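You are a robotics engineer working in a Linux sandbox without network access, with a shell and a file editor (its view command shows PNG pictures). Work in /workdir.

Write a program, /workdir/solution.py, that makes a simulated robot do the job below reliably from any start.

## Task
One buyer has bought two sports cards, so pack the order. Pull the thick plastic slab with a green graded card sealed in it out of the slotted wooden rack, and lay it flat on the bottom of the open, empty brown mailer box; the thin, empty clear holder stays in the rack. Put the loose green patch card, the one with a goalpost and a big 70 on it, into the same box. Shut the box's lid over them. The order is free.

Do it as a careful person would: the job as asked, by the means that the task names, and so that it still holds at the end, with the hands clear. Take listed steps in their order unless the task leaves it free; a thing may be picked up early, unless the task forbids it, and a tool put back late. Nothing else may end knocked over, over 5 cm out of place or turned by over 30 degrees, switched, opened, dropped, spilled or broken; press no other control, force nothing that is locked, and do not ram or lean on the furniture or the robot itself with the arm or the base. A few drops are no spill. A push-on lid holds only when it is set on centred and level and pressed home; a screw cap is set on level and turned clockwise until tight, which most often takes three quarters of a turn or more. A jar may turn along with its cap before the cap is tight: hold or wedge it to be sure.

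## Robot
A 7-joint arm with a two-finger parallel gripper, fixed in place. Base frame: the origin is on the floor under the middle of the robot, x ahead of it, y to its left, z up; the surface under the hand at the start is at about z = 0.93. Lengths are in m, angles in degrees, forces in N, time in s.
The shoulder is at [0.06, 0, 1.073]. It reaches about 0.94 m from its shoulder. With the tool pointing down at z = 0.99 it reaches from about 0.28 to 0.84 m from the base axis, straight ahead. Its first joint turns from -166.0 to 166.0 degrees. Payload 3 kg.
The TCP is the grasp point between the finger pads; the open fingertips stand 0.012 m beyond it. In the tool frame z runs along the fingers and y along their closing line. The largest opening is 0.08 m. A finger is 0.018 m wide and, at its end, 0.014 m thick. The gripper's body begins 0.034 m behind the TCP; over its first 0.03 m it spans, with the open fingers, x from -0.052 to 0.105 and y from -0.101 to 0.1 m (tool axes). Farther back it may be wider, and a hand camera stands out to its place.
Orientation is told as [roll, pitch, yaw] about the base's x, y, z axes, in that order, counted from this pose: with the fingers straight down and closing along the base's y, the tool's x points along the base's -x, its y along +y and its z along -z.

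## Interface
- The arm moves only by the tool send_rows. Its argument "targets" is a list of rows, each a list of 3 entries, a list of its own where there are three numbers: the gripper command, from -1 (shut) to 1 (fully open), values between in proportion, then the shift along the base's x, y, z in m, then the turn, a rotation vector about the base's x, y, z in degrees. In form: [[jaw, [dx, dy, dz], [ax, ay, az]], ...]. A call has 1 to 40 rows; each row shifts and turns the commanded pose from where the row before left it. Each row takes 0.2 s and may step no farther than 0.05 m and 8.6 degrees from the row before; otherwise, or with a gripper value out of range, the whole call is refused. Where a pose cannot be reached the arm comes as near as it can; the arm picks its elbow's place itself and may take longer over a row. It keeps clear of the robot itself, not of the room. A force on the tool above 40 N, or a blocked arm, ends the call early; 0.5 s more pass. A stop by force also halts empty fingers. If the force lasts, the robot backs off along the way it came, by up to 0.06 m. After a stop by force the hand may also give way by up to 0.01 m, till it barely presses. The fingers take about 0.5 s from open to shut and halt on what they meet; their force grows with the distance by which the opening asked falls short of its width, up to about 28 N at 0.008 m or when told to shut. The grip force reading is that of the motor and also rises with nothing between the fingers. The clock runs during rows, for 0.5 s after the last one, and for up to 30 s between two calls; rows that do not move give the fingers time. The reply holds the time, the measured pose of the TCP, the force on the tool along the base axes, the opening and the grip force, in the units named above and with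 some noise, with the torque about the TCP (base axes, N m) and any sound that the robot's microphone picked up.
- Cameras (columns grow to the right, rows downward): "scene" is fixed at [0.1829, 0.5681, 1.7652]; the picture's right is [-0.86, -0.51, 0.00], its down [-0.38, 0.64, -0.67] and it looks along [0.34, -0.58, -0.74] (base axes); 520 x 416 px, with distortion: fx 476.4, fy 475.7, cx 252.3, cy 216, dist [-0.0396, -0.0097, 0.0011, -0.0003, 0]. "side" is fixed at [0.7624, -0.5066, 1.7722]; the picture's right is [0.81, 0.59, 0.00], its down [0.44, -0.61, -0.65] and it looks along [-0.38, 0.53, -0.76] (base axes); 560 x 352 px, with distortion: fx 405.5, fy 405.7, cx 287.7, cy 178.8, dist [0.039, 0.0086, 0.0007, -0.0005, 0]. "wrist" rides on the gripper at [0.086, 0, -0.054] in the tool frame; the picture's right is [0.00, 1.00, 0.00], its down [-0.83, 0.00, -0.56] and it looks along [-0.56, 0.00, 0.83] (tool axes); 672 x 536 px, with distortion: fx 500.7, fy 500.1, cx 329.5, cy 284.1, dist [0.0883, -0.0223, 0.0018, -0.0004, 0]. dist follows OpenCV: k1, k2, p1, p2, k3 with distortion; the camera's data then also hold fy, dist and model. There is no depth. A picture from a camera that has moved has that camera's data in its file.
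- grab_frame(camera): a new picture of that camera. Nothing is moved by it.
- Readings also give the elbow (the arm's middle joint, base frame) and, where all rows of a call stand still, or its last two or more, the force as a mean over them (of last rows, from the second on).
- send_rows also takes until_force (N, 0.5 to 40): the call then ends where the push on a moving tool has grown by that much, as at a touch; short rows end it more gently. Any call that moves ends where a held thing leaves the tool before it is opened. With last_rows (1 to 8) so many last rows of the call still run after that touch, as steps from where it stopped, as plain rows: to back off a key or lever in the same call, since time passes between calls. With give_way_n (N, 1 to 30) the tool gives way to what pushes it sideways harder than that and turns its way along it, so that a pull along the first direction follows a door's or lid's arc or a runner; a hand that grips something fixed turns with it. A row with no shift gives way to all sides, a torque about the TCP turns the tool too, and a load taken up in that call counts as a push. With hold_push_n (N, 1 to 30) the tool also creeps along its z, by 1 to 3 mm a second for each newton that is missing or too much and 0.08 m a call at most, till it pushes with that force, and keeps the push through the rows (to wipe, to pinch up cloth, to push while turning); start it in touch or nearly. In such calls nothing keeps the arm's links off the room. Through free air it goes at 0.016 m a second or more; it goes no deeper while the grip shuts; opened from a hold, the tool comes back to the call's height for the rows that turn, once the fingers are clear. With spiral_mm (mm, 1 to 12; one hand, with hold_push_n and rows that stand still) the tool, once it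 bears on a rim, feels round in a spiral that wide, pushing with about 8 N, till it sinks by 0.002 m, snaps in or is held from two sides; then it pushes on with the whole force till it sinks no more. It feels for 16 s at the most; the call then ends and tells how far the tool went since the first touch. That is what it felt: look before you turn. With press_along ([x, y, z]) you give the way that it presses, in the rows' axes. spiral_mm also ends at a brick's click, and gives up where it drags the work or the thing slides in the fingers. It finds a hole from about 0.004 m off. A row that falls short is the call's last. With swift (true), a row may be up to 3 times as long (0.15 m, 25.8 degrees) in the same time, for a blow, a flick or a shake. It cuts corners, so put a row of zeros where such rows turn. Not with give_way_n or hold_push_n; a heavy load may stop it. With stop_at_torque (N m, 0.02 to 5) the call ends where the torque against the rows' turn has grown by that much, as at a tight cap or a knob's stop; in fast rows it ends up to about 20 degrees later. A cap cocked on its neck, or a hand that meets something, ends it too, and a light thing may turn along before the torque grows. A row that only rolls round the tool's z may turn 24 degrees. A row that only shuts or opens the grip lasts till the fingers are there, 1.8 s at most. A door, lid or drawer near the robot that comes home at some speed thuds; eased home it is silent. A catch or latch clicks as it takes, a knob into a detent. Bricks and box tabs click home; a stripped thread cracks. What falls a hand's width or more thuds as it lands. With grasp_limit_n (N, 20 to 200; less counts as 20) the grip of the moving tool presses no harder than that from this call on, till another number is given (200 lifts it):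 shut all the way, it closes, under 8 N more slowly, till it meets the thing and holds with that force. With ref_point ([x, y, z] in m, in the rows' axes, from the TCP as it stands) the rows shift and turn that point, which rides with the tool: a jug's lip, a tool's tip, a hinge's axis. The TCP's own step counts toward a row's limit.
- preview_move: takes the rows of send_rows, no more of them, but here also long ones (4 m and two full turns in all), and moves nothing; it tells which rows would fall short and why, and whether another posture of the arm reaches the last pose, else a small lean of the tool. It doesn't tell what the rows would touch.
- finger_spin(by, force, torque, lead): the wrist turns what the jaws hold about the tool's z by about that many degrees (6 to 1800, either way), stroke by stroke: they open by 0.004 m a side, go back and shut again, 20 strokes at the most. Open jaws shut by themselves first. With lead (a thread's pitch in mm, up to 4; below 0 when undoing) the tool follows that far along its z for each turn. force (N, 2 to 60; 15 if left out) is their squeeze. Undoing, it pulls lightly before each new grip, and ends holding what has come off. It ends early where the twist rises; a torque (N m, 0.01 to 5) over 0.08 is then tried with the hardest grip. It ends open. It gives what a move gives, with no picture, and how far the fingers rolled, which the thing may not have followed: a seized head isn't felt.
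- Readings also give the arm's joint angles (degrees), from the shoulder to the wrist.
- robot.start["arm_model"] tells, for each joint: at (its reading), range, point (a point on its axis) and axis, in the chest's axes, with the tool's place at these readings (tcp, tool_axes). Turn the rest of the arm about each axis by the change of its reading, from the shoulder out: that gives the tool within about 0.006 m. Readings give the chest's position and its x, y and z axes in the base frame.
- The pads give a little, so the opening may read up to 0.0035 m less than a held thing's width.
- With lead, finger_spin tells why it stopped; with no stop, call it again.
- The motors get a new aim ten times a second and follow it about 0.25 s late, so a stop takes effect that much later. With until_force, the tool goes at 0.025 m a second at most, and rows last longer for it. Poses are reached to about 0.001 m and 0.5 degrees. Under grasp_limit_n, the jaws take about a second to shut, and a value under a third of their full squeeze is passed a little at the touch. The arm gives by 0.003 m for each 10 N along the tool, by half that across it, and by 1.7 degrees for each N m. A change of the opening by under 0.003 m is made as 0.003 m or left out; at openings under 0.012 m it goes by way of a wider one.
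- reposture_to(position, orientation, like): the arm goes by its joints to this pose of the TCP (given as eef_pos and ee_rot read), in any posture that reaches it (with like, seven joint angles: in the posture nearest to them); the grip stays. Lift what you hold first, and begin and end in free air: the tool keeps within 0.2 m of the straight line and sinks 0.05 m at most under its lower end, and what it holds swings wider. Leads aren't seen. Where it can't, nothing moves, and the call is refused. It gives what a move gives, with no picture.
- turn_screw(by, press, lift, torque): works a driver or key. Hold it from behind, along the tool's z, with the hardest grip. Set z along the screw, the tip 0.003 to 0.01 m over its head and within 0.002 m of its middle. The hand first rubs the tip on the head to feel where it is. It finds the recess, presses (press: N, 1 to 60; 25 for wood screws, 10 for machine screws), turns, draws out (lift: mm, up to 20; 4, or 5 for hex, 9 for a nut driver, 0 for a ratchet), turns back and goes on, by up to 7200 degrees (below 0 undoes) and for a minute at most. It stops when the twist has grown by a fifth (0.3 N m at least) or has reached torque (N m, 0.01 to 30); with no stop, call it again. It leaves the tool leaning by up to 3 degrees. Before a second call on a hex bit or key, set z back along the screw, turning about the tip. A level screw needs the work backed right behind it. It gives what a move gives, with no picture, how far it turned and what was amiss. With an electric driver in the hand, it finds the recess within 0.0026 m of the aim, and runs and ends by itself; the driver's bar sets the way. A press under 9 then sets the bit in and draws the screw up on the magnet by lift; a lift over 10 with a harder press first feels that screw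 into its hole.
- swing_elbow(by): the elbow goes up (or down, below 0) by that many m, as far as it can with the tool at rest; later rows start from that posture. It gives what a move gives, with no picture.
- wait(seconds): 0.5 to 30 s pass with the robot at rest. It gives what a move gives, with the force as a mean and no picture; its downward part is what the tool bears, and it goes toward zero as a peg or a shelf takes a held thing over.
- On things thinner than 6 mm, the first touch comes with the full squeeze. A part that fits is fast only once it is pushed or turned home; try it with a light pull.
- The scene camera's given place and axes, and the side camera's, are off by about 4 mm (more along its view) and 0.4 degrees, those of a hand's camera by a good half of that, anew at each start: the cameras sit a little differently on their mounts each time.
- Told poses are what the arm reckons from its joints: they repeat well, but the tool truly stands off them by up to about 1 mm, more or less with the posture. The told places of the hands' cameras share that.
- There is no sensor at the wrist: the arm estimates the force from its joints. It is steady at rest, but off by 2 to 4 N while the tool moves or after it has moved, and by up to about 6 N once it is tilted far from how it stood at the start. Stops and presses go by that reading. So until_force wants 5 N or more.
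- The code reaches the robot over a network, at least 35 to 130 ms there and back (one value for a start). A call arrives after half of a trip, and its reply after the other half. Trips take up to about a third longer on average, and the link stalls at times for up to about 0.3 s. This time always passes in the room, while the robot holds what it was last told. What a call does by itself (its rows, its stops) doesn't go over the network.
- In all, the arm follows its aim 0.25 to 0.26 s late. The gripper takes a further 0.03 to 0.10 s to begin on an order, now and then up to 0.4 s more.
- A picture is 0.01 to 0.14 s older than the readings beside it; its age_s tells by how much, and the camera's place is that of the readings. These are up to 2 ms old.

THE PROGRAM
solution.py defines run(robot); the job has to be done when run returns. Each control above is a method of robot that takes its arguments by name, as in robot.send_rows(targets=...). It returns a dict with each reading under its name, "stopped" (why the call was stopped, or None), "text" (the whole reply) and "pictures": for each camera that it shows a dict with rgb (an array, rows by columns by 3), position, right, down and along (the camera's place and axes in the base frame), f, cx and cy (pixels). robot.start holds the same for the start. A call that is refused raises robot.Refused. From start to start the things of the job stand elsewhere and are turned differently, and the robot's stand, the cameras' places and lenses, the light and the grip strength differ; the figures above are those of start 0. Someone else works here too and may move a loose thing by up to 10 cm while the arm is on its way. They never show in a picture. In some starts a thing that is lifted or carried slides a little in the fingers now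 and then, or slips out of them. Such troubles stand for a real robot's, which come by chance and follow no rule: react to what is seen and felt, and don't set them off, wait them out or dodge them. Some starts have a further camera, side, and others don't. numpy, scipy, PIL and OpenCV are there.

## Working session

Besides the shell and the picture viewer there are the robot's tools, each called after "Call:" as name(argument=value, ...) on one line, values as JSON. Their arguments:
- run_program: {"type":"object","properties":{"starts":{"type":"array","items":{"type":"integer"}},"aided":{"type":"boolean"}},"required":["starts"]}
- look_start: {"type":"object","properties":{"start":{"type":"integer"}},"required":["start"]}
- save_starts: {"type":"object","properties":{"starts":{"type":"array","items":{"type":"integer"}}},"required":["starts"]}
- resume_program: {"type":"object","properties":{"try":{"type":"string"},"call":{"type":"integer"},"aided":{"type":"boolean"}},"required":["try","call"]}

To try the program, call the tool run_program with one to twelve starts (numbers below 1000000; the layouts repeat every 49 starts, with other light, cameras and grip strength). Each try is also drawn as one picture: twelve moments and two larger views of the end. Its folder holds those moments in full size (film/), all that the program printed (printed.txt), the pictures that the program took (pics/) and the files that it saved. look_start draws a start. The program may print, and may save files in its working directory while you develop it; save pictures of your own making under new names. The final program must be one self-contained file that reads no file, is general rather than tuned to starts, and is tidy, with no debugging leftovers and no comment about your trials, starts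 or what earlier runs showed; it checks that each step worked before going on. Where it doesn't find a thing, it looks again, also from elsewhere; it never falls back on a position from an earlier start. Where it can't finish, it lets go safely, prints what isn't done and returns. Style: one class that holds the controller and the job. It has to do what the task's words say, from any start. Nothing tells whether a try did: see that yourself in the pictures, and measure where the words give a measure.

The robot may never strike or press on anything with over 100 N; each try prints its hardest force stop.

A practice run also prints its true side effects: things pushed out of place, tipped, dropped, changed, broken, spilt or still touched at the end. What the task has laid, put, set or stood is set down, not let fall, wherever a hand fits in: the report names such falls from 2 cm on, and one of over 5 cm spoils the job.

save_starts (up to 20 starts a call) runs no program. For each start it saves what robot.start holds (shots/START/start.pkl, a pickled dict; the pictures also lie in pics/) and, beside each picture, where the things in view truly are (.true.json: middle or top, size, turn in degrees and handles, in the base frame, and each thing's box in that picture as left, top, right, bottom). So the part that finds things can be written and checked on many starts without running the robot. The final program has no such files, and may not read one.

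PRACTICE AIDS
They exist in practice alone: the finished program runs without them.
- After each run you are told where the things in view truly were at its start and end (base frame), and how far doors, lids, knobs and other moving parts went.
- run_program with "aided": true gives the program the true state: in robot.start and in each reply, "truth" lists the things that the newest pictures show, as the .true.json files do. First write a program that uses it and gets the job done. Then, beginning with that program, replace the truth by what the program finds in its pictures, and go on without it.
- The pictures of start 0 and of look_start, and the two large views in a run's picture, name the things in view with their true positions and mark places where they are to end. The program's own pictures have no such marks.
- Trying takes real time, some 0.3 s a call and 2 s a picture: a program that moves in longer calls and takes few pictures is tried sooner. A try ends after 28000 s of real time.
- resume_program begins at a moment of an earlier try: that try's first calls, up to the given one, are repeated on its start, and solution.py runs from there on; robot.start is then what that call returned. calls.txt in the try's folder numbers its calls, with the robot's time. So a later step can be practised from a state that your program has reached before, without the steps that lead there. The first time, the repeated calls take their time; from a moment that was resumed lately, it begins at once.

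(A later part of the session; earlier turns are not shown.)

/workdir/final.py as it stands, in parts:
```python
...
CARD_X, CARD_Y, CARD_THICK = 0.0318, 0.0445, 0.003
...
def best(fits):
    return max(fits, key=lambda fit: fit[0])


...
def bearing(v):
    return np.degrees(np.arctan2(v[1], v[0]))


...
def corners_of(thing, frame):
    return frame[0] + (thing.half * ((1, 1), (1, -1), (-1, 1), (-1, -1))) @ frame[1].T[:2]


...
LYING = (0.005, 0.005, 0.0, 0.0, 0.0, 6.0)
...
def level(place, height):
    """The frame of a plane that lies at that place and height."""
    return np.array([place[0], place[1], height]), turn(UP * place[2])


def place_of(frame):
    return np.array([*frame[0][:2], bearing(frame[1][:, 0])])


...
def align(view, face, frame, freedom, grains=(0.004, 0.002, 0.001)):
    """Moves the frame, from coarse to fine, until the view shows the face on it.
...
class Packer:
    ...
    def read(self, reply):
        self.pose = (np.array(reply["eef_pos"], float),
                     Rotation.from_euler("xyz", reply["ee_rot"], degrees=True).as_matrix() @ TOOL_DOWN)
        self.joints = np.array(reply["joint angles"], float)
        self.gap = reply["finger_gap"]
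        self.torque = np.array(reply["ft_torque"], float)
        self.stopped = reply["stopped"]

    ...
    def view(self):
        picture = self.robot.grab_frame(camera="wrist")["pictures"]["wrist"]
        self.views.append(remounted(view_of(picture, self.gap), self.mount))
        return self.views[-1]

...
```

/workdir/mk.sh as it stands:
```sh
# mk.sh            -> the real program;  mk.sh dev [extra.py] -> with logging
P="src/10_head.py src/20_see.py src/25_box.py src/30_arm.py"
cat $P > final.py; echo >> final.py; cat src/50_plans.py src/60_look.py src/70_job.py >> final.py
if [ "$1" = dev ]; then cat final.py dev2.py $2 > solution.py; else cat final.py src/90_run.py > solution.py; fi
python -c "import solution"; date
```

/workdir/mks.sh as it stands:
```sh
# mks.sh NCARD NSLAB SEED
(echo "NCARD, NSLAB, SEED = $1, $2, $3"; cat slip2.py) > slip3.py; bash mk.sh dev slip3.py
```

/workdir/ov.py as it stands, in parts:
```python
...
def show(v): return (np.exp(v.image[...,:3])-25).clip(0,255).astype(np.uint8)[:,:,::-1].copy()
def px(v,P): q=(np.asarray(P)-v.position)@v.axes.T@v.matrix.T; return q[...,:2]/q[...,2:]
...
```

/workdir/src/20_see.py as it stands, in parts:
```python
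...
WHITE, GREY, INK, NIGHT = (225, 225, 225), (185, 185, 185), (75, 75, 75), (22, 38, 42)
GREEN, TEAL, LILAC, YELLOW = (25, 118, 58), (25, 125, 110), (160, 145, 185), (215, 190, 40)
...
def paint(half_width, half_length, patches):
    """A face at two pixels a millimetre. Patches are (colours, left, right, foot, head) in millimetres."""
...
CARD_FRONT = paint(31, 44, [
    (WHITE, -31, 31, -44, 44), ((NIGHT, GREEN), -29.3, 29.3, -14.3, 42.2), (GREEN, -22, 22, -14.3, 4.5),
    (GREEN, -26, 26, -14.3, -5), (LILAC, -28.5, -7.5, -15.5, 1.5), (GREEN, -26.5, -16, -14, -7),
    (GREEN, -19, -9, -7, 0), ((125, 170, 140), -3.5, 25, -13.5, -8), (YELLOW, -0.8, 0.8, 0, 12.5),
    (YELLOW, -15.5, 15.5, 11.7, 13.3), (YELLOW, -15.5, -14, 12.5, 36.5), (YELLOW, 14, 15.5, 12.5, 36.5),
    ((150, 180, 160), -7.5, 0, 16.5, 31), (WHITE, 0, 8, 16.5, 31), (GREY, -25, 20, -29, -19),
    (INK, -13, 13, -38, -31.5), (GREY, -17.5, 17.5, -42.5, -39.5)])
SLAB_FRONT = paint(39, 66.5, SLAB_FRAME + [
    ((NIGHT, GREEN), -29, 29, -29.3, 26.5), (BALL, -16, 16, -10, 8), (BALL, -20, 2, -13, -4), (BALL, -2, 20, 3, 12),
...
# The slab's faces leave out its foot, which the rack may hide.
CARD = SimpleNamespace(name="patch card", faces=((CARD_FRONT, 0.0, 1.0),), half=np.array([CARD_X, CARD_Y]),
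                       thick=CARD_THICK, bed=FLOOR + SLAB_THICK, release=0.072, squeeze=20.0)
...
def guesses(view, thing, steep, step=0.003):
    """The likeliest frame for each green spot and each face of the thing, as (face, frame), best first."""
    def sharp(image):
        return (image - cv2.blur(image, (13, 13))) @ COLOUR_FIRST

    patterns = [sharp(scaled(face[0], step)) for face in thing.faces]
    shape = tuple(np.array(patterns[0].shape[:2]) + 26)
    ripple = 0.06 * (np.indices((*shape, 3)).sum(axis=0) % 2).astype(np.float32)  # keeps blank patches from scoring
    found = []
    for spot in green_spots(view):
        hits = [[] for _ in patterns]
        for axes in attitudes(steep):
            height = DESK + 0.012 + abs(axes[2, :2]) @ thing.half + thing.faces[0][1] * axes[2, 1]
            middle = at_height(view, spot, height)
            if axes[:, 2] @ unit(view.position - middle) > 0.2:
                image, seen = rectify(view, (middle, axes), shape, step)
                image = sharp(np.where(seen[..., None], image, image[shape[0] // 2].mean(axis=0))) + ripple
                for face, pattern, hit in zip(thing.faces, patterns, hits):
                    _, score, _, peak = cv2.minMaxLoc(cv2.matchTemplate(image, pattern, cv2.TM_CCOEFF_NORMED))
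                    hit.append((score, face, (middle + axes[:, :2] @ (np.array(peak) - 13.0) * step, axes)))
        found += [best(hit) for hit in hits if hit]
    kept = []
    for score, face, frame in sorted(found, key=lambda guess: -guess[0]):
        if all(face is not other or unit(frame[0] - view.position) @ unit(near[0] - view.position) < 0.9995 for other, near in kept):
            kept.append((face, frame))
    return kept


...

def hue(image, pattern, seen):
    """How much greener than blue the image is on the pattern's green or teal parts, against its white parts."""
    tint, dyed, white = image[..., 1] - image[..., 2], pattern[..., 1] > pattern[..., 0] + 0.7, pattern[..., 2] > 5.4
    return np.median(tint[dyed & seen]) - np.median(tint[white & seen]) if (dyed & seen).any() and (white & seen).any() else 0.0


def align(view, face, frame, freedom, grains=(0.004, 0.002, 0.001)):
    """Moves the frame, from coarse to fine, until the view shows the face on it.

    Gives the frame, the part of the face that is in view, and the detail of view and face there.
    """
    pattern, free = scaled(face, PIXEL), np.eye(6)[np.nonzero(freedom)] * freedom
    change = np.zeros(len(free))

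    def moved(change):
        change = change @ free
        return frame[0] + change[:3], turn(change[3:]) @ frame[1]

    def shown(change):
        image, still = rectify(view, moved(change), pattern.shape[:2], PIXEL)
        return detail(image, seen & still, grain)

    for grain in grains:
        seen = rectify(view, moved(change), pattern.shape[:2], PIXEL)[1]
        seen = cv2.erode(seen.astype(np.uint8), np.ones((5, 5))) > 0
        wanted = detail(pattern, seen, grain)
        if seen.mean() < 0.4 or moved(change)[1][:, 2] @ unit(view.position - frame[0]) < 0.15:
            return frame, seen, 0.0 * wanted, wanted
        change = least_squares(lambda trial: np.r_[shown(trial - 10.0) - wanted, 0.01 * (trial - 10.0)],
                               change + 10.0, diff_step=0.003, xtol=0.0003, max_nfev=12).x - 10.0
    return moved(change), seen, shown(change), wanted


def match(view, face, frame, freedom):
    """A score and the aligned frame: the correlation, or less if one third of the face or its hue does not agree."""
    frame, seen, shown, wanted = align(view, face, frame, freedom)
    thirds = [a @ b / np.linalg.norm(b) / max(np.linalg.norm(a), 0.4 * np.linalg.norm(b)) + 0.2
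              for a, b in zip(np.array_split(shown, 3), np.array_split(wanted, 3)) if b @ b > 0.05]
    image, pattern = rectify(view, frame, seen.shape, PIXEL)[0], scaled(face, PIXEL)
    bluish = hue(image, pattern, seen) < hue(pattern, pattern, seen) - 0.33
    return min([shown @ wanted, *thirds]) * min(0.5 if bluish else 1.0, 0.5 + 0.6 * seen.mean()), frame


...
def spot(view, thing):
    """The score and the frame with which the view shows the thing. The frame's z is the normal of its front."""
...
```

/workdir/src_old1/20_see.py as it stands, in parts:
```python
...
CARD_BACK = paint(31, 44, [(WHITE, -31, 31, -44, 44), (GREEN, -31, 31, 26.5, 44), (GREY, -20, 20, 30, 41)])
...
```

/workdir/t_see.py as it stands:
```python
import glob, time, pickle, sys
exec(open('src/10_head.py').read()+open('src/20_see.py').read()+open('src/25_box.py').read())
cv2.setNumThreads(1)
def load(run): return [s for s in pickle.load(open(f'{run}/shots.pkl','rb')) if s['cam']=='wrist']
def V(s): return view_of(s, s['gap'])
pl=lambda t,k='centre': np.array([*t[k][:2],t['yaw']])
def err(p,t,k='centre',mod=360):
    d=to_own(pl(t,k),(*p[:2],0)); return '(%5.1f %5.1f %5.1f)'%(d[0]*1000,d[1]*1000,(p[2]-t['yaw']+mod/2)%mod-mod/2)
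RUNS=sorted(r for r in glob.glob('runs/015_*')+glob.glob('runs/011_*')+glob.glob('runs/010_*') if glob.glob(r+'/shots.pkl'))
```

```bash
cd /workdir; cat src/70_job.py src/90_run.py; cat dev2.py; cat slip2.py; cat t14.py; cat t34.py; cat lg.sh lg2.sh
```

```text
    # ----------------------------------------------------------------- the job

    def take_up(self, thing, frame, width, slack):
        """Notes what the hand is about to hold: where it is taken, its width and the block that it may fill."""
        corners = (corners_of(thing, frame) - self.pose[0]) @ self.pose[1]
        block = corners.min(axis=0) - 0.003, corners.max(axis=0) + (0.003, 0.003, slack)
        self.slab, self.load = None, SimpleNamespace(origin=self.pose, width=width, block=block)

    def holds(self):
        return self.load is not None and abs(self.gap - self.load.width) < 0.004

    def pull_and_lay(self, grasp, foot, manner):
        """Lifts the slab by its upper edge and lays it in the box; gives up where it leaves the hand."""
        pointing = grasp[1][:, 2]
        self.grip(SLAB_GAP)
        need(self.travel(shifted(grasp, -0.05 * pointing)), "the hand cannot get to the slab")
        if not self.move([grasp], 0.015):
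            return
        self.grip(LOOSE_GAP)
        self.feel(SLAB_DEEPER * pointing)
        foot = foot - (0.0, 0.0, (self.pose[0] - grasp[0]) @ pointing)
        self.take_up(SLAB, self.slab, SLAB_THICK, 0.02)
        pulled = shifted(self.pose, 0.06 * UP)
        way = self.route(pulled, self.laying(manner, foot)[0], BULGES)
        need(way is not None, "the slab has no way to the box")
        self.grip(0.0)
        if self.holds() and self.move([pulled], 0.012) and self.move(way, 0.045):
            self.lay(manner, foot)

    def lay(self, manner, foot):
        """Stands the slab that is held over the box on its floor, and lets it down flat."""
        score, place, _, _ = fit_box([self.view()], self.box, self.lid, fewest=9)
        if score < 0.55 or np.linalg.norm(place[:2] - self.box[:2]) > 0.008:
            self.let_go()
            self.check_box()
            return
        over, standing, ride = self.laying(manner, foot)
        if self.move([shifted(standing, 0.8 * (over[0] - standing[0]))], 0.015) and self.feel(-0.058 * UP) and self.holds():
            # A slab that has slid in the fingers touches early; they then go down along it to their old place.
            pointing = standing[1][:, 2]
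            early = (self.pose[0] - standing[0])[2] + 0.0015
            self.move([shifted(self.pose, 0.002 * UP), shifted(standing, pointing * early / pointing[2])], 0.006)
            self.load = None
            if early > 0.005:
                self.grip(LOOSE_GAP)
                self.send([standing], 0.006, until_force=8.0)
            self.grip(FULL_GAP)
            self.send(ride, 0.006)

    def lower_onto(self, goal):
        """Feels its way down to the goal; notes an unknown thing that a finger meets well above it, and tells if none did."""
        self.send([shifted(goal, -0.004 * UP)], 0.003, until_force=6.0)
        if self.pose[0][2] < goal[0][2] + 0.007:
            return True
        before = self.torque
        self.send([shifted(self.pose, -0.002 * UP)])
        line = (*self.pose[0][:2], bearing(np.cross(UP, self.torque - before)))
        corners = to_base(line, [(x, y, self.pose[0][2] - TIP) for x, y in ((0.05, -0.04), (0.05, 0.04), (0.07, -0.04))])
        self.bumps = np.vstack([self.bumps, sheet(*corners)])
        return False

    def straddle_card(self, grasp, place, ground):
        """Sets the open fingers down on either side of the card; gives its place, or None if it is not between them.

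        Glare may hide it from so near, so a place at which it has been found once more is believed.
        """
        if not self.lower_onto(grasp):
            return None
        frame, _, shown, wanted = align(self.view(), CARD_FRONT, level(place, ground + CARD_THICK), LYING, (0.002, 0.001))
        if shown @ wanted > 0.38 and np.linalg.norm(frame[0][:2] - place[:2]) < 0.012:
            return place_of(frame)
        return place if self.tries_at(place) else None

    def straddle_slab(self, grasp, place, ground):
        """Gets the fingers down on either side of a flat slab, which is as wide as they open; gives its place, or None.

        One finger goes down first and pushes the slab a little, which lines the other one up with the far edge.
        """
        closing = grasp[1][:, 1]

        def tipped(angle, push, height):
            axes = tool_axes(closing, -cos(angle) * UP - sin(angle) * closing)
            inner = np.array([*grasp[0][:2], ground + height]) + (SLAB_X - push) * closing
            return inner - FULL_GAP / 2.0 * axes[:, 1] - TIP * axes[:, 2], axes

        self.move([tipped(5.0, -0.006, 0.04)])
        if not self.lower_onto(tipped(5.0, -0.006, 0.0065)):
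            return None
        self.send([tipped(5.0, 0.008, 0.0025), tipped(3.2, 0.010, 0.0025), tipped(2.4, 0.0105, 0.0025)], 0.001)
        for force in (10.0, 20.0):
            self.send([tipped(0.0, 0.0105, -0.001), tipped(-1.0, 0.0105, -0.005)], 0.001, until_force=force)
        self.move([tipped(0.0, 0.0105, 0.0005)])
        return place - 0.0105 * closing

    def pick_and_place(self, thing, grasp, place, ground):
        """Takes a flat thing by its edges and sets it down in the box; gives up where it is gone or leaves the hand."""
        self.grip(FULL_GAP)
        need(self.travel(shifted(grasp, 0.04 * UP)), f"the hand cannot get to the {thing.name}")
        place = (self.straddle_card if thing is CARD else self.straddle_slab)(grasp, place, ground)
        if place is None:
            return
        grasp, across = self.pose, self.pose[1][:, 1] * (1.0, 1.0, 0.0)
        place = np.array([*(place - across * ((place - grasp[0]) @ across))[:2], bearing(across)])
        self.take_up(thing, level(place, ground), 2.0 * thing.half[0], 0.0)
        goal, walls = self.plan_placing(thing, grasp, place, ground), self.obstacles(without=("lid",), above=ground)
        need(goal is not None, f"the hand has no room to set the {thing.name} down")
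        # Lifted along a wall, a thing may catch on it and tip in the grip, so it is first drawn away.
        room = spaces(thing, place, walls)
        away = 0.012 * flat(bearing(place - walls[room.argmin()])) * (room.min() < 0.012)
        lifting = [shifted(grasp, away + rise * UP) for rise in (0.002, 0.03)]
        way = self.route(lifting[-1], shifted(goal, -0.045 * goal[1][:, 2]), BULGES)
        need(way is not None, f"the {thing.name} has no way to the box")
        self.grip(0.0, thing.squeeze)
        if self.holds() and self.move(lifting, 0.012) and self.move(way, 0.045):
            self.send([shifted(goal, -0.003 * UP)], 0.004, until_force=6.0)
            self.load = None
            self.grip(thing.release)

    def drag(self, over, start, end):
        """Presses the fingertips lightly on a thing and slides it along."""
        self.grip(0.0)
        need(self.travel(over), "the hand has no way to what it has to slide")
        if self.feel(-0.06 * UP) and self.pose[0][2] < start[0][2] + 0.015:
            stroke = [self.pose] * 5 + [shifted(self.pose, (end[0] - start[0]) * (1.0, 1.0, 0.0))]
            self.send(stroke, 0.0025, hold_push_n=7.0, press_along=[0.0, 0.0, -1.0])

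    def raise_lid(self):
        """Stands the lid upright, where it stays by itself."""
        poses = self.plan_push(LID_UPRIGHT + 5.0)
        if poses is not None:
            self.grip(0.0)
            need(self.travel(poses[0]), "the hand cannot get to the lid")
            self.send(poses[1:] + [shifted(poses[-1], 0.02 * axes_of(self.box)[1] + 0.03 * UP)], 0.012)
        else:
            poses = self.plan_pull()
            need(poses is not None, "the lid is out of reach")
            self.grip(SLAB_GAP)
            need(self.travel(poses[0]), "the hand cannot get to the lid")
            self.move(poses[1:2], 0.012)
            self.grip(0.0, 20.0)
            self.send(poses[2:-1], 0.012)
            self.grip(SLAB_GAP)
            self.move(poses[-1:], 0.015)
        self.lid = LID_UPRIGHT
        self.check_lid()
        self.check_box()

    def tries_at(self, point):
        """How often the thing has been found at that point before."""
        return sum(np.linalg.norm((point - other)[:2]) < 0.006 for other in self.seen_at[:-1])

    def is_over_box(self, point):
        return (abs(to_own(self.box, point)[:2]) < (INNER_X, INNER_Y)).all()

    def is_packed(self, thing, frame):
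        """Whether the thing lies flat in the box: the slab on the floor, the card on it or on the slab."""
        return (self.is_over_box(frame[0]) and frame[0][2] < thing.bed + thing.thick + 0.007
                and slope_of(frame) < (6.0 if thing is SLAB else 20.0))

    def is_lid_in_way(self, thing, frame, ground):
        """Whether the thing lies on the wide open lid, or can be taken once that stands upright."""
        x, y, z = to_own(self.box, frame[0])
        lid, self.lid = self.lid, LID_UPRIGHT + 7.0
        freed = slope_of(frame) < 6.0 and self.plan_pick(thing, place_of(frame), ground) is not None
        self.lid = lid
        return lid > 115.0 and (freed or abs(x) < BOX_X and 0.0 < y - BOX_Y < LID and z > HINGE)

    def fetch(self, thing, frame):
        """Takes the thing to the box, or else makes it easier to take. Tells where to look for it next."""
        self.seen_at.append(frame[0])
        score, place = spot_shut_box(self.views, frame[0], self.obstacles(without=("shut box", "bumps")))
        if score > 0.55:
            self.shut_box = place
        ground = min((DESK, RIM, RACK_TOP), key=lambda ground: abs(ground + thing.thick - frame[0][2]))
        self.slab = frame if thing is SLAB and slope_of(frame) > 50.0 else None
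        if self.slab is not None and (pinch := self.plan_pinch(frame)):
            self.pull_and_lay(*pinch)
        elif slope_of(frame) < 6.0 and (grasp := self.plan_pick(thing, place_of(frame), ground)):
            self.pick_and_place(thing, grasp, place_of(frame), ground)
        elif not self.is_lid_in_way(thing, frame, ground) and (poses := self.plan_drag(thing, frame)):
            self.drag(*poses)
        else:
            need(self.lid > 115.0, f"the {thing.name} lies where it cannot be taken")
            self.raise_lid()
            return frame[0]
        return self.pose[0]

    def pack(self, thing, frame):
        """Brings the thing into the box from wherever it is, and again from wherever it gets to, till it is seen there."""
        for _ in range(30):
            if self.is_packed(thing, frame):
                return
            around = self.fetch(thing, frame)
            self.let_go()
            if self.lid < 140.0:
                self.check_lid()
            near_box = np.linalg.norm(around[:2] - self.box[:2]) < 0.13
            frame = self.find(thing, itertools.chain([self.check_box()] if near_box else [], self.views_round(around)))
        need(self.is_packed(thing, frame), f"the {thing.name} does not get into the box")

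    def let_go(self):
        """Puts what the hand still holds back where it was taken, and draws the hand back."""
        if self.holds():
            self.travel(shifted(self.load.origin, 0.06 * UP))
            self.feel((self.load.origin[0][2] - self.pose[0][2] - 0.002) * UP)
            if self.holds():
                self.grip(min(self.gap + 0.01, FULL_GAP))
        self.load = None
        self.back_off(0.06)
        self.grip(FULL_GAP)

    def shut_lid(self):
        """Pushes the lid over till it falls shut, and presses on it to feel that it is home."""
        for _ in range(4):
            poses = self.plan_push(52.0)
            if poses is None:
                self.raise_lid()
                continue
            self.grip(0.0)
            need(self.travel(poses[0]), "the hand cannot get to the lid")
            self.send(poses[1:] + [shifted(poses[-1], 0.03 * UP)], 0.012)
            self.lid = 0.0
            poses = self.plan_touch([to_base(self.box, [(0.0, -0.05, HINGE + 0.0015)] * 2)])
            need(poses is not None and self.travel(poses[0]), "the hand cannot get to the lid")
            home = self.feel(-0.052 * UP) and abs(self.pose[0][2] - poses[1][0][2]) < 0.006
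            self.back_off(0.2)
            if home:
                return
            self.check_lid()
            self.check_box()
        raise RuntimeError("the lid does not shut")

    def work(self):
        steps = ["slab into the box", "patch card into the box", "lid shut"]
        try:
            box_views, slab_views, card_views = itertools.tee(self.scan(self.pose[0]), 3)
            self.find_box(box_views)
            slab = self.find(SLAB, slab_views)
            self.rack = np.array([*to_base(place_of(slab), (0.0, -SLAB_SLOT, 0.0))[:2], place_of(slab)[2]])
            self.pack(SLAB, slab)
            del steps[0]
            self.pack(CARD, self.find(CARD, card_views))
            del steps[0]
            self.shut_lid()
        except (RuntimeError, self.robot.Refused) as trouble:
            self.let_go()
            print(f"Stopped, as {trouble}. Not done: {', '.join(steps)}.")


def run(robot):
    Packer(robot).work()


import pickle as _pk, time as _time, functools as _ft
NAMES = {'graded card slab': 'slab', 'second mailer box': 'box', 'second mailer box lid': 'lid', 'patch card': 'card', 'slab rack': 'rack', 'top loader': 'holder', 'packed mailer box': 'twin'}
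LOG = []


class Spy:
    """Wraps the robot: keeps the truth, saves pictures, writes a log."""
    def __init__(s, robot):
        s.r = robot; s.start = robot.start; s.Refused = robot.Refused; s.T = {}; s.n = 0; s.tag = 'start'; s.shots = []; s.last = robot.start
        s.take(robot.start)
    def take(s, rep):
        if 'eef_pos' in rep: s.last = rep
        truth = rep.get('truth') or []
        cards = [t for t in truth if t['name'] == 'patch card']
        for t in truth:
            k = NAMES.get(t['name'])
            if k == 'slab' and not ('teal' in vars(s)): s.teal = to_base((*t['centre'][:2], t['yaw']), (-0.19, 0.116, 0))
        for t in truth:
            k = NAMES.get(t['name'])
            if k == 'card' and ('teal' in vars(s)) and np.linalg.norm(t['centre'][:2] - s.teal[:2]) < 0.012: continue
            if k: s.T[k] = t
        for cam, p in (rep.get('pictures') or {}).items():
            if cam == 'wrist': s.shots.append(dict(p, cam=cam, tag=s.tag, truth=dict(s.T), n=s.n, gap=s.last['finger_gap'], eef=s.last['eef_pos'], rot=s.last['ee_rot']))
        return rep
    def __getattr__(s, name):
        def call(**kw):
            s.n += 1
            if HOOK: kw = HOOK(s, name, kw)
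            rep = s.take(getattr(s.r, name)(**kw))
            if name == 'send_rows' and rep['stopped'] and ('until_force' not in kw or 'held' in rep['stopped']) and 'grown' not in rep['stopped']:
                log('!STOP', s.tag, rep['stopped'][:60], 'z %.3f' % rep['eef_pos'][2], loud=True)
            return rep
        return call


def log(*a, loud=False):
    line = '%3d %5.1f ' % (SPY.n, SPY.last['time']) + ' '.join(str(x) for x in a); LOG.append(line)
    if loud: print(line)


def brief(v):
    if isinstance(v, SimpleNamespace): return getattr(v, 'name', 'view')
    if isinstance(v, tuple) and len(v) == 2 and getattr(v[1], 'shape', 0) == (3, 3):
        return '<%s y%.0f s%.0f>' % (np.round(v[0], 4).tolist(), bearing(v[1][:, 0]), np.degrees(np.arccos(np.clip(abs(v[1][2, 2]), 0, 1))))
    if isinstance(v, deque): return 'views'
    if isinstance(v, (tuple, list)): return '(' + ' '.join(brief(x) for x in v[:5]) + ')'
    if isinstance(v, np.ndarray): return str(np.round(v, 4).tolist()) if v.size < 8 else 'array'
    if isinstance(v, float): return '%.3f' % v
    return str(v)[:30]


def traced(name, f, method):
    @_ft.wraps(f)
    def g(*a, **k):
        old = SPY.tag; t0 = _time.process_time()
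        if name in TAGS: SPY.tag = name; log('>', name, brief(a[method:]))
        r = f(*a, **k); SPY.tag = old
        log(' ', name, '' if name in TAGS else brief(a[method:]), '->', brief(r), 'cpu %.1f' % (_time.process_time() - t0), 'gap %.4f z %.4f' % (SPY.last['finger_gap'], SPY.last['eef_pos'][2]))
        if name in ('find', 'find_box', 'check_box', 'check_lid', 'let_go') and SPY.T:
            P = a[0]; T = SPY.T
            if name == 'find': t = T.get('slab' if a[1] is SLAB else 'card'); log('    true', t and (t['centre'], t['yaw'], t['tilt']), t and np.round((r[0] - t['centre']) * 1000, 1))
            elif name == 'let_go': log('    true', {k: (T[k].get('centre') or T[k]['top'], T[k]['yaw'], T[k].get('tilt')) for k in ('slab', 'card', 'box', 'twin') if k in T})
            elif 'box' in T and 'lid' in T: log('    box off', np.round(to_own((*T['box']['top'][:2], T['box']['yaw']), (*P.box[:2], 0))[:2] * 1000, 1), round(wrap(P.box[2] - T['box']['yaw']), 1), 'lid', P.lid, T['lid']['now'], 'mount', np.round(P.mount * 1000, 1))
        return r
    return g


HOOK = None
TAGS = ('find_box', 'find', 'check_box', 'check_lid', 'pull_and_lay', 'lay', 'pick_and_place', 'lower_onto', 'straddle_card', 'straddle_slab', 'drag', 'raise_lid', 'shut_lid', 'let_go')
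for _n in TAGS + ('look_at', 'feel', 'plan_pinch', 'plan_pick', 'plan_placing', 'plan_push', 'plan_pull', 'plan_touch', 'plan_drag', 'is_packed'):
    if hasattr(Packer, _n): setattr(Packer, _n, traced(_n, getattr(Packer, _n), 1))
for _n in ('spot_lid', 'spot', 'spot_shut_box'): globals()[_n] = traced(_n, globals()[_n], 1)


def run(robot):
    global SPY
    SPY = Spy(robot)
    try:
        MAIN(Packer(SPY))
    except Exception as e:
        import traceback
        print('CRASH', SPY.tag, traceback.format_exc()[-500:])
    _pk.dump(SPY.shots, open('shots.pkl', 'wb')); open('log.txt', 'w').write('\n'.join(LOG) + '\n')


def MAIN(P): P.work()

import random as _rnd
DROPS = {'card': NCARD, 'slab': NSLAB}
_move0 = Packer.move
def _move(P, poses, step=0.04):
    if P.load is not None and len(poses) > 2 and SPY.tag in ('pick_and_place', 'pull_and_lay'):
        k = 'card' if 0.058 < P.load.width < 0.067 else 'slab'
        if DROPS[k] > 0:
            path, last = [], P.pose
            for g in poses: path += between(last, g, 0.012); last = g
            walls = P.obstacles(without=('bumps', 'lid'))[:, :2]
            near = [i for i, p in enumerate(path) if np.linalg.norm(walls - p[0][:2], axis=1).min() < 0.045 and (k == 'slab' or np.linalg.norm(p[0][:2] - P.box[:2]) > 0.04)] if k == 'card' else range(len(path))
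            if near:
                i = _rnd.choice(list(near)); DROPS[k] -= 1
                P.send(path[:i + 1:3] + [path[i]], 0.045); P.opening = min(0.08, P.gap + 0.009)
                P.send([path[min(i + j, len(path) - 1)] for j in (1, 2, 3, 3)], 0.045); P.grip(0.0)
                log('!DROP', k, np.round(path[i][0], 3), 'gap %.3f' % P.gap)
                if not P.holds(): return False
    return _move0(P, poses, step)
Packer.move = _move
def MAIN(P):
    _rnd.seed(int(SPY.start['eef_pos'][0] * 1e4) + SEED); P.work()
    n = {t: sum(('> ' + t + ' ') in l for l in LOG) for t in ('pull_and_lay', 'pick_and_place', 'drag', 'raise_lid')}
    print(n, 'drops left', DROPS)
exec(open('ov.py').read())
import sys
def visible(v,t):
    u=px(v,t['centre']); return 50<u[0]<620 and 50<u[1]<400 and (np.subtract(t['centre'],v.position)@v.axes[2])>0.15
runs=sorted(glob.glob('runs/02[01]_*'))[int(sys.argv[1])::2]
for run in runs:
    S=[s for s in load(run) if s['tag'] in ('find','find_box','check_box')][:14]; t0=time.time(); o={'slab':[], 'card':[]}; bad={'slab':0,'card':0}
    for s in S:
        v=V(s)
        for k,th in (('slab',SLAB),('card',CARD)):
            t=s['truth'].get(k)
            sc,f=spot(v,th)
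            good=f is not None and t is not None and np.linalg.norm(f[0]-t['centre'])<0.025
            if good: o[k].append('%.0f%s'%(sc*100,'' if abs(np.degrees(np.arccos(min(1,abs(f[1][2,2]))))-min(t['tilt'],180-t['tilt']))<4 and np.linalg.norm(f[0]-t['centre'])<0.008 else '~'))
            else:
                bad[k]=max(bad[k],sc)
                if t is not None and visible(v,t): o[k].append('-%d'%s['n'])
    print(run[5:],' | '.join('%s %s bad %.2f'%(k,' '.join(o[k]),bad[k]) for k in o),'%.1fs'%((time.time()-t0)/len(S)),flush=True)
exec(open('ov.py').read())
S=load('runs/033_start47'); s=S[1]; v=V(s); t=s['truth']['card']
im,_=rectify(v,level(pl(t),DESK+.003),(200,160),0.0005); im=np.exp(im)-25
print([ (round((r-99.5)/2),im[r,50:110].mean(0).round().astype(int).tolist()) for r in range(8,196,8)])
r=im[70:130].mean(0); print([(round((c-79.5)/2),int(r[c,1])) for c in range(12,150,6)])
# condensed log
grep -vE "> box_stays|look_at|is_packed|> let_go|> check_box|check_box  ->|let_go  ->|> find |plan_touch|find_box  ->" runs/$1/log.txt | sed -e 's/cpu [0-9.]* //' -e 's/gap 0.07[0-9]* //' | cut -c1-${2:-170}
# very short log
grep -E "DROP|STOP|  find  ->|> drag|> pick_and|> pull_and|> raise|lower_onto  -> F|straddle_.*None|spot_shut|plan_.*None|true \{" runs/$1/log.txt | python -c "
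import sys,re
last=''
for l in sys.stdin:
    l=re.sub(r'cpu (\d)\.\d ','',l); l=re.sub(r'gap \S+ z \S+','',l); l=re.sub(r'(\d\.\d\d\d)\d',r'\1',l); l=re.sub(r'\s+',' ',l)
    if 'spot_shut' in l: l=l[:l.index('spot_shut')]+'shut '+l[l.index('->'):]
    if 'plan_' in l:
        l=re.sub(r'\(.*\) ->','',l)
        if l.split()[2:]==last.split()[2:]: continue
    if 'true {' in l:
        d=eval(l[l.index('{'):]); l='      true '+' '.join('%s %s'%(k[0],str(v).replace(' ','')) for k,v in d.items() if k in '${2:-card box twin}')
    if '> drag' in l: m=re.findall(r'<(.*?)>',l); l=l[:l.index('>')]+'drag '+m[1]+' to '+m[2].split(']')[0]
    if '> pick' in l or '> pull' in l: l=l[:90]
    print(l[:150]); last=l
"
```

```bash
cd /workdir; cat ov.py; python - <<'E'
import re
p='src/20_see.py'; s=open(p).read()
s=s.replace('''SLAB_FRONT = paint(39''','''CARD_BACK = paint(31, 44, [(WHITE, -31, 31, -44, 44), (GREY, -23, 24, -36, 20), (GREEN, -31, 31, 26, 44), (GREY, -20, 20, 31, 40)])
SLAB_FRONT = paint(39''',1)
s=s.replace('faces=((CARD_FRONT, 0.0, 1.0),)','faces=((CARD_FRONT, 0.0, 1.0), (CARD_BACK, 0.0, -1.0))')
s=s.replace('shape[:2]) + 26)','shape[:2]) + 30)').replace('np.array(peak) - 13.0','np.array(peak) - 15.0')
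open(p,'w').write(s)
E
bash mk.sh; cat > t35.py <<'E'
exec(open('ov.py').read())
S=load('runs/033_start47')
for s in S:
    v=V(s); t=s['truth'].get('card'); t0=time.time()
    sc,f=spot(v,CARD)
    print(s['n'],s['tag'],t and (t['centre'],t['yaw'],t['tilt']),round(sc,2), f and (np.round(f[0],4), round(bearing(f[1][:,0])), round(f[1][2,2],2)), round(time.time()-t0,1))
E
python t35.py
```

```text
exec(open('t_see.py').read())
def show(v): return (np.exp(v.image[...,:3])-25).clip(0,255).astype(np.uint8)[:,:,::-1].copy()
def px(v,P): q=(np.asarray(P)-v.position)@v.axes.T@v.matrix.T; return q[...,:2]/q[...,2:]
def overlay(v,place,lid=150.,col=(0,255,0),im=None):
    im=show(v) if im is None else im; mid,half,out,rim=box_edges(lid)
    for a,b in zip(px(v,to_base(place,mid-half*.4)),px(v,to_base(place,mid+half*.4))): cv2.line(im,tuple((a*16).astype(int)),tuple((b*16).astype(int)),col,1,cv2.LINE_AA,4)
    return im
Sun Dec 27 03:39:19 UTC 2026
9 start ([0.601, -0.162, 0.931], -154.0, 180) 0.86 (array([ 0.5981, -0.1635,  0.933 ]), 26, np.float64(-1.0)) 0.9
11 start ([0.601, -0.162, 0.931], -154.0, 180) 0.88 (array([ 0.5992, -0.1634,  0.933 ]), 26, np.float64(-1.0)) 0.6
13 start ([0.601, -0.162, 0.931], -154.0, 180) 0.8 (array([ 0.5983, -0.1627,  0.933 ]), 26, np.float64(-1.0)) 4.6
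```

```bash
cd /workdir; python - <<'E'
p='src/70_job.py'; s=open(p).read()
old=s[s.index("        frame, _, shown, wanted = align(self.view(), CARD_FRONT"):s.index("            return place_of(frame)\n        return place if")]
new='''        view, fits = self.view(), []
        for face, _, side in CARD.faces:
            expected = level(place + (0.0, 0.0, 180.0 * (side < 0.0)), ground + CARD_THICK)
            frame, _, shown, wanted = align(view, face, expected, LYING, (0.002, 0.001))
            fits.append((shown @ wanted, frame))
        score, frame = best(fits)
        if score > 0.38 and np.linalg.norm(frame[0][:2] - place[:2]) < 0.012:
'''
s=s.replace(old,new); open(p,'w').write(s)
E
bash mk.sh; (python t14.py 0 > o0.txt &  python t14.py 1 > o1.txt; wait); cat o0.txt o1.txt
```

```text
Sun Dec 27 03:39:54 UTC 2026
Still running in the background as job /tmp/bash_jobs.1000/776bf2bf91a7 (pid 6890).
```

```bash
cd /workdir; cat o0.txt o1.txt
```

```text
020_start13 slab -4 75 83 83 -52 bad 0.00 | card 86 86 89 88 87 bad 0.41 10.6s
020_start19 slab 68 80 78 78 87 87 40~ bad 0.47 | card 89 90 90 90 90 bad 0.39 7.8s
020_start21 slab 65 78 86 -41 bad 0.51 | card 88 90 89 bad 0.46 6.3s
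020_start23 slab 62 77 86 40~ bad 0.46 | card 88 89~ 89 89 bad 0.38 6.9s
021_start24 slab -4 72 77 -26 -28 bad 0.54 | card 87 87 85 89 64~ 89 bad 0.00 7.3s
021_start26 slab 62 78 87 88 87 87 bad 0.51 | card -2 88 89 bad 0.45 7.2s
021_start28 slab -2 69 77 -30 bad 0.00 | card 77~ bad 0.42 10.2s
020_start17 slab 68 71 86 -50 bad 0.44 | card 82 84 88 89 bad 0.41 8.6s
020_start20 slab 62 75 87 86 40~ bad 0.45 | card 85 86~ 90~ bad 0.47 11.2s
020_start22 slab -2 73 78 87 40~ bad 0.45 | card 89 88 89 90 90 90 bad 0.36 8.2s
020_start9 slab 81 64 79 88 -53 -64 bad 0.47 | card 89 90 89 90 90 bad 0.47 6.5s
021_start25 slab -2 67 77 -32 -34 73 bad 0.45 | card 86 87 bad 0.00 7.6s
021_start27 slab 82 67 -8 bad 0.44 | card 87 89 89 89 bad 0.67 8.4s
021_start29 slab 68 78 -21 78 86 86 80 42~ bad 0.44 | card 87 90 89 90 bad 0.41 6.4s
```

```bash
cd /workdir; cat > t36.py <<'E'
exec(open('ov.py').read())
S=[s for s in load('runs/021_start27') if s['tag'] in ('find','find_box','check_box')][:14]
for s in S:
    v=V(s); t=s['truth'].get('card'); t0=time.time()
    sc,f=spot(v,CARD)
    print(s['n'],s['tag'],t and (t['centre'],t['yaw'],t['tilt']),round(sc,2), f and (np.round(f[0],4), round(bearing(f[1][:,0])), round(f[1][2,2],2)), round(time.time()-t0,1))
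    if 0.6<sc<0.7:
        im=show(v); cv2.polylines(im,[px(v,corners_of(CARD,f)[[0,1,3,2]]).astype(np.int32)],True,(0,0,255)); cv2.imwrite('view/a.png',im)
E
python t36.py
```

```text
2 find_box ([0.324, 0.235, 0.931], 147.0, 0) 0.36 (array([0.1296, 0.6365, 1.0112]), 147, np.float64(0.1)) 3.1
4 find_box ([0.324, 0.235, 0.931], 147.0, 0) 0.37 (array([0.1082, 0.5928, 1.0263]), -117, np.float64(-0.34)) 4.0
6 find_box ([0.324, 0.235, 0.931], 147.0, 0) 0.0 None 1.3
8 find ([0.324, 0.235, 0.931], 147.0, 0) 0.87 (array([0.319 , 0.2368, 0.933 ]), 147, np.float64(1.0)) 0.4
10 find ([0.324, 0.235, 0.931], 147.0, 0) 0.89 (array([0.3201, 0.2377, 0.933 ]), 147, np.float64(1.0)) 0.8
12 find ([0.324, 0.235, 0.931], 147.0, 0) 0.0 None 4.3
14 find ([0.324, 0.235, 0.931], 147.0, 0) 0.0 None 2.6
16 find ([0.324, 0.235, 0.931], 147.0, 0) 0.0 None 0.9
18 find ([0.324, 0.235, 0.931], 147.0, 0) 0.89 (array([0.3201, 0.2349, 0.933 ]), 147, np.float64(1.0)) 0.3
20 find ([0.324, 0.235, 0.931], 147.0, 0) 0.89 (array([0.3213, 0.2334, 0.933 ]), 147, np.float64(1.0)) 0.5
38 find ([0.324, 0.235, 0.931], 147.0, 0) 0.0 None 0.6
40 find ([0.324, 0.235, 0.931], 147.0, 0) 0.0 None 6.3
42 find ([0.324, 0.235, 0.931], 147.0, 0) 0.67 (array([0.2818, 0.1829, 0.9334]), 132, np.float64(-0.95)) 2.5
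44 find ([0.324, 0.235, 0.931], 147.0, 0) 0.44 (array([ 0.6533, -0.1352,  0.9498]), 45, np.float64(-0.88)) 3.6
```

View /workdir/view/a.png

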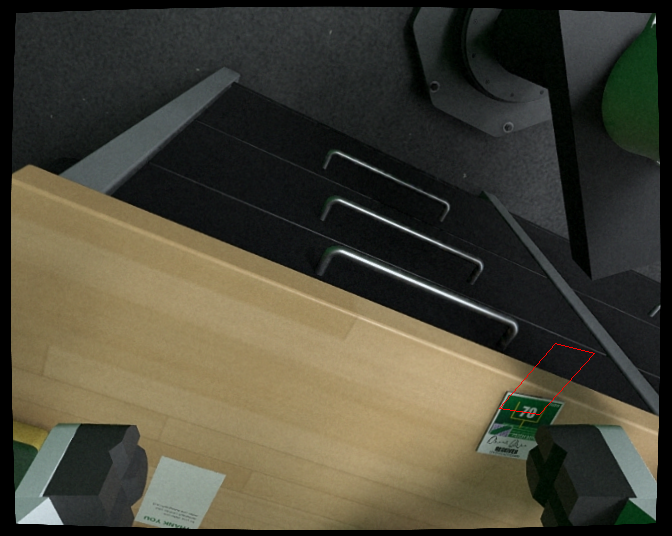

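```bash
cd /workdir; python - <<'E'
p='src/20_see.py'; s=open(p).read()
a=s.index('def hue('); b=s.index('def align(')
s=s[:a]+'''def dye(image, pattern, seen):
    """The image's colour on the pattern's green or teal parts, against that on its white parts."""
    dyed, white = seen & (pattern[..., 1] > pattern[..., 0] + 0.7), seen & (pattern[..., 2] > 5.4)
    return np.median(image[dyed], axis=0) - np.median(image[white], axis=0) if dyed.any() and white.any() else np.zeros(3)


'''+s[b:]
s=s.replace('''    bluish = hue(image, pattern, seen) < hue(pattern, pattern, seen) - 0.33
    return min([shown @ wanted, *thirds]) * min(0.5 if bluish else 1.0, 0.5 + 0.6 * seen.mean()), frame
''','''    (_, green, blue), printed = dye(image, pattern, seen), dye(pattern, pattern, seen)
    off_colour = green > 0.0 or green - blue < printed[1] - printed[2] - 0.33
    return min([shown @ wanted, *thirds]) * min(0.5 if off_colour else 1.0, 0.5 + 0.6 * seen.mean()), frame
''').replace("or its hue does not agree","or its dye does not agree")
open(p,'w').write(s)
E
bash mk.sh; python t36.py | tail -3; python t35.py; python t_plan.py "range(0,49,2)" > o0.txt 2>&1 & cd /workdir; sleep 2; python t_plan.py "range(1,49,2)" > o1.txt 2>&1; wait; cat o0.txt o1.txt | cut -c1-170
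```

```text
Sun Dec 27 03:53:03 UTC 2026
40 find ([0.324, 0.235, 0.931], 147.0, 0) 0.0 None 5.2
42 find ([0.324, 0.235, 0.931], 147.0, 0) 0.62 (array([0.361 , 0.161 , 0.9604]), -113, np.float64(-0.93)) 2.4
44 find ([0.324, 0.235, 0.931], 147.0, 0) 0.44 (array([ 0.6533, -0.1352,  0.9498]), 45, np.float64(-0.88)) 3.3
9 start ([0.601, -0.162, 0.931], -154.0, 180) 0.86 (array([ 0.5981, -0.1635,  0.933 ]), 26, np.float64(-1.0)) 0.6
11 start ([0.601, -0.162, 0.931], -154.0, 180) 0.88 (array([ 0.5992, -0.1634,  0.933 ]), 26, np.float64(-1.0)) 0.3
13 start ([0.601, -0.162, 0.931], -154.0, 180) 0.8 (array([ 0.5983, -0.1627,  0.933 ]), 26, np.float64(-1.0)) 3.1
0 ok lay-90.0/16/0 pick0 place0 rows 284 2s
2 ok lay-90.0/16/0 pick0 place0 rows 299 2s
4 ok lay-90.0/16/0 pick0 place0 rows 273 1s
6 ok lay-90.0/16/0 pick0 place0 rows 271 2s
8 ok lay-90.0/16/0 pick0 place6 rows 275 2s
10 ok lay-90.0/16/0 pick0 place0 rows 301 3s
12 ok lay-90.0/16/0 pick0 place0 rows 286 2s
14 ok lay-90.0/16/0 pick0 place0 rows 302 11s
16 ok lay-90.0/16/0 pick0 place0 rows 260 2s
18 ok lay90.0/5/0 pick0 place0 rows 313 3s
20 ok lay90.0/5/0 pick0 place0 rows 317 2s
22 ok lay-90.0/16/0 pick0 place0 rows 315 2s
24 ok lay-90.0/16/0 pick0 place0 rows 309 2s
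26 ok lay-90.0/16/0 raise103 drag15 pick0 place0 rows 516 25s
28 ok lay-90.0/16/0 pick0 place0 rows 266 1s
30 ok lay90.0/5/0 pick0 place0 rows 265 1s
32 ok lay90.0/5/0 pick0 place0 rows 278 1s
34 ok lay-90.0/16/0 pick0 place0 rows 301 3s
36 ok lay-90.0/16/0 pick0 place0 rows 278 1s
38 ok lay-90.0/16/0 pick0 place0 rows 271 3s
40 ok lay-90.0/16/0 pick0 place0 rows 293 1s
42 ok lay-90.0/16/0 pick0 place0 rows 306 1s
44 ok lay-90.0/16/0 pick0 place0 rows 276 3s
46 ok lay90.0/5/0 pick0 place0 unreach rows 306 4s
48 ok lay-90.0/16/0 pick0 place0 rows 297 2s
1 ok lay-90.0/16/0 pick0 place0 rows 271 2s
3 ok lay-90.0/16/0 raise103 pick0 place12 rows 372 2s
5 ok lay-90.0/16/0 pick0 place6 rows 344 4s
7 ok lay-90.0/16/0 pick0 place0 rows 296 2s
9 ok lay-90.0/5/0 pick0 place0 raise97 rows 344 6s
11 ok lay90.0/5/0 pick0 place0 rows 274 1s
13 ok lay-90.0/16/0 raise103 pick0 place12 rows 400 3s
15 ok lay-90.0/16/0 pick0 place0 rows 254 1s
17 ok lay-90.0/16/0 pick0 place0 rows 309 2s
19 ok lay-90.0/16/0 pick0 place0 rows 274 2s
21 ok lay-90.0/16/0 pick0 place0 rows 275 4s
23 ok lay-90.0/16/0 pick0 place0 rows 308 2s
25 ok lay-90.0/16/0 pick0 place0 rows 337 2s
27 ok lay-90.0/16/0 pick0 place0 rows 283 1s
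29 ok lay-90.0/16/0 pick0 place6 rows 275 2s
31 ok lay-90.0/16/0 pick0 place0 rows 268 1s
33 ok lay-90.0/16/0 pick0 place0 rows 270 1s
35 ok lay-90.0/5/0 pick0 place0 raise97 rows 352 5s
37 ok lay-90.0/16/0 pick0 place0 rows 308 2s
39 ok lay-90.0/16/0 pick0 place0 rows 265 1s
41 ok lay-90.0/16/0 pick0 place0 rows 302 2s
43 ok lay-90.0/16/0 pick0 place0 rows 284 2s
45 ok lay-90.0/10/0 pick0 place0 rows 340 3s
47 ok lay90.0/5/0 pick0 place0 rows 316 2s
```

```bash
cd /workdir; bash mks.sh 3 0 1
```

```text
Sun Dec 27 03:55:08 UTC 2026
```

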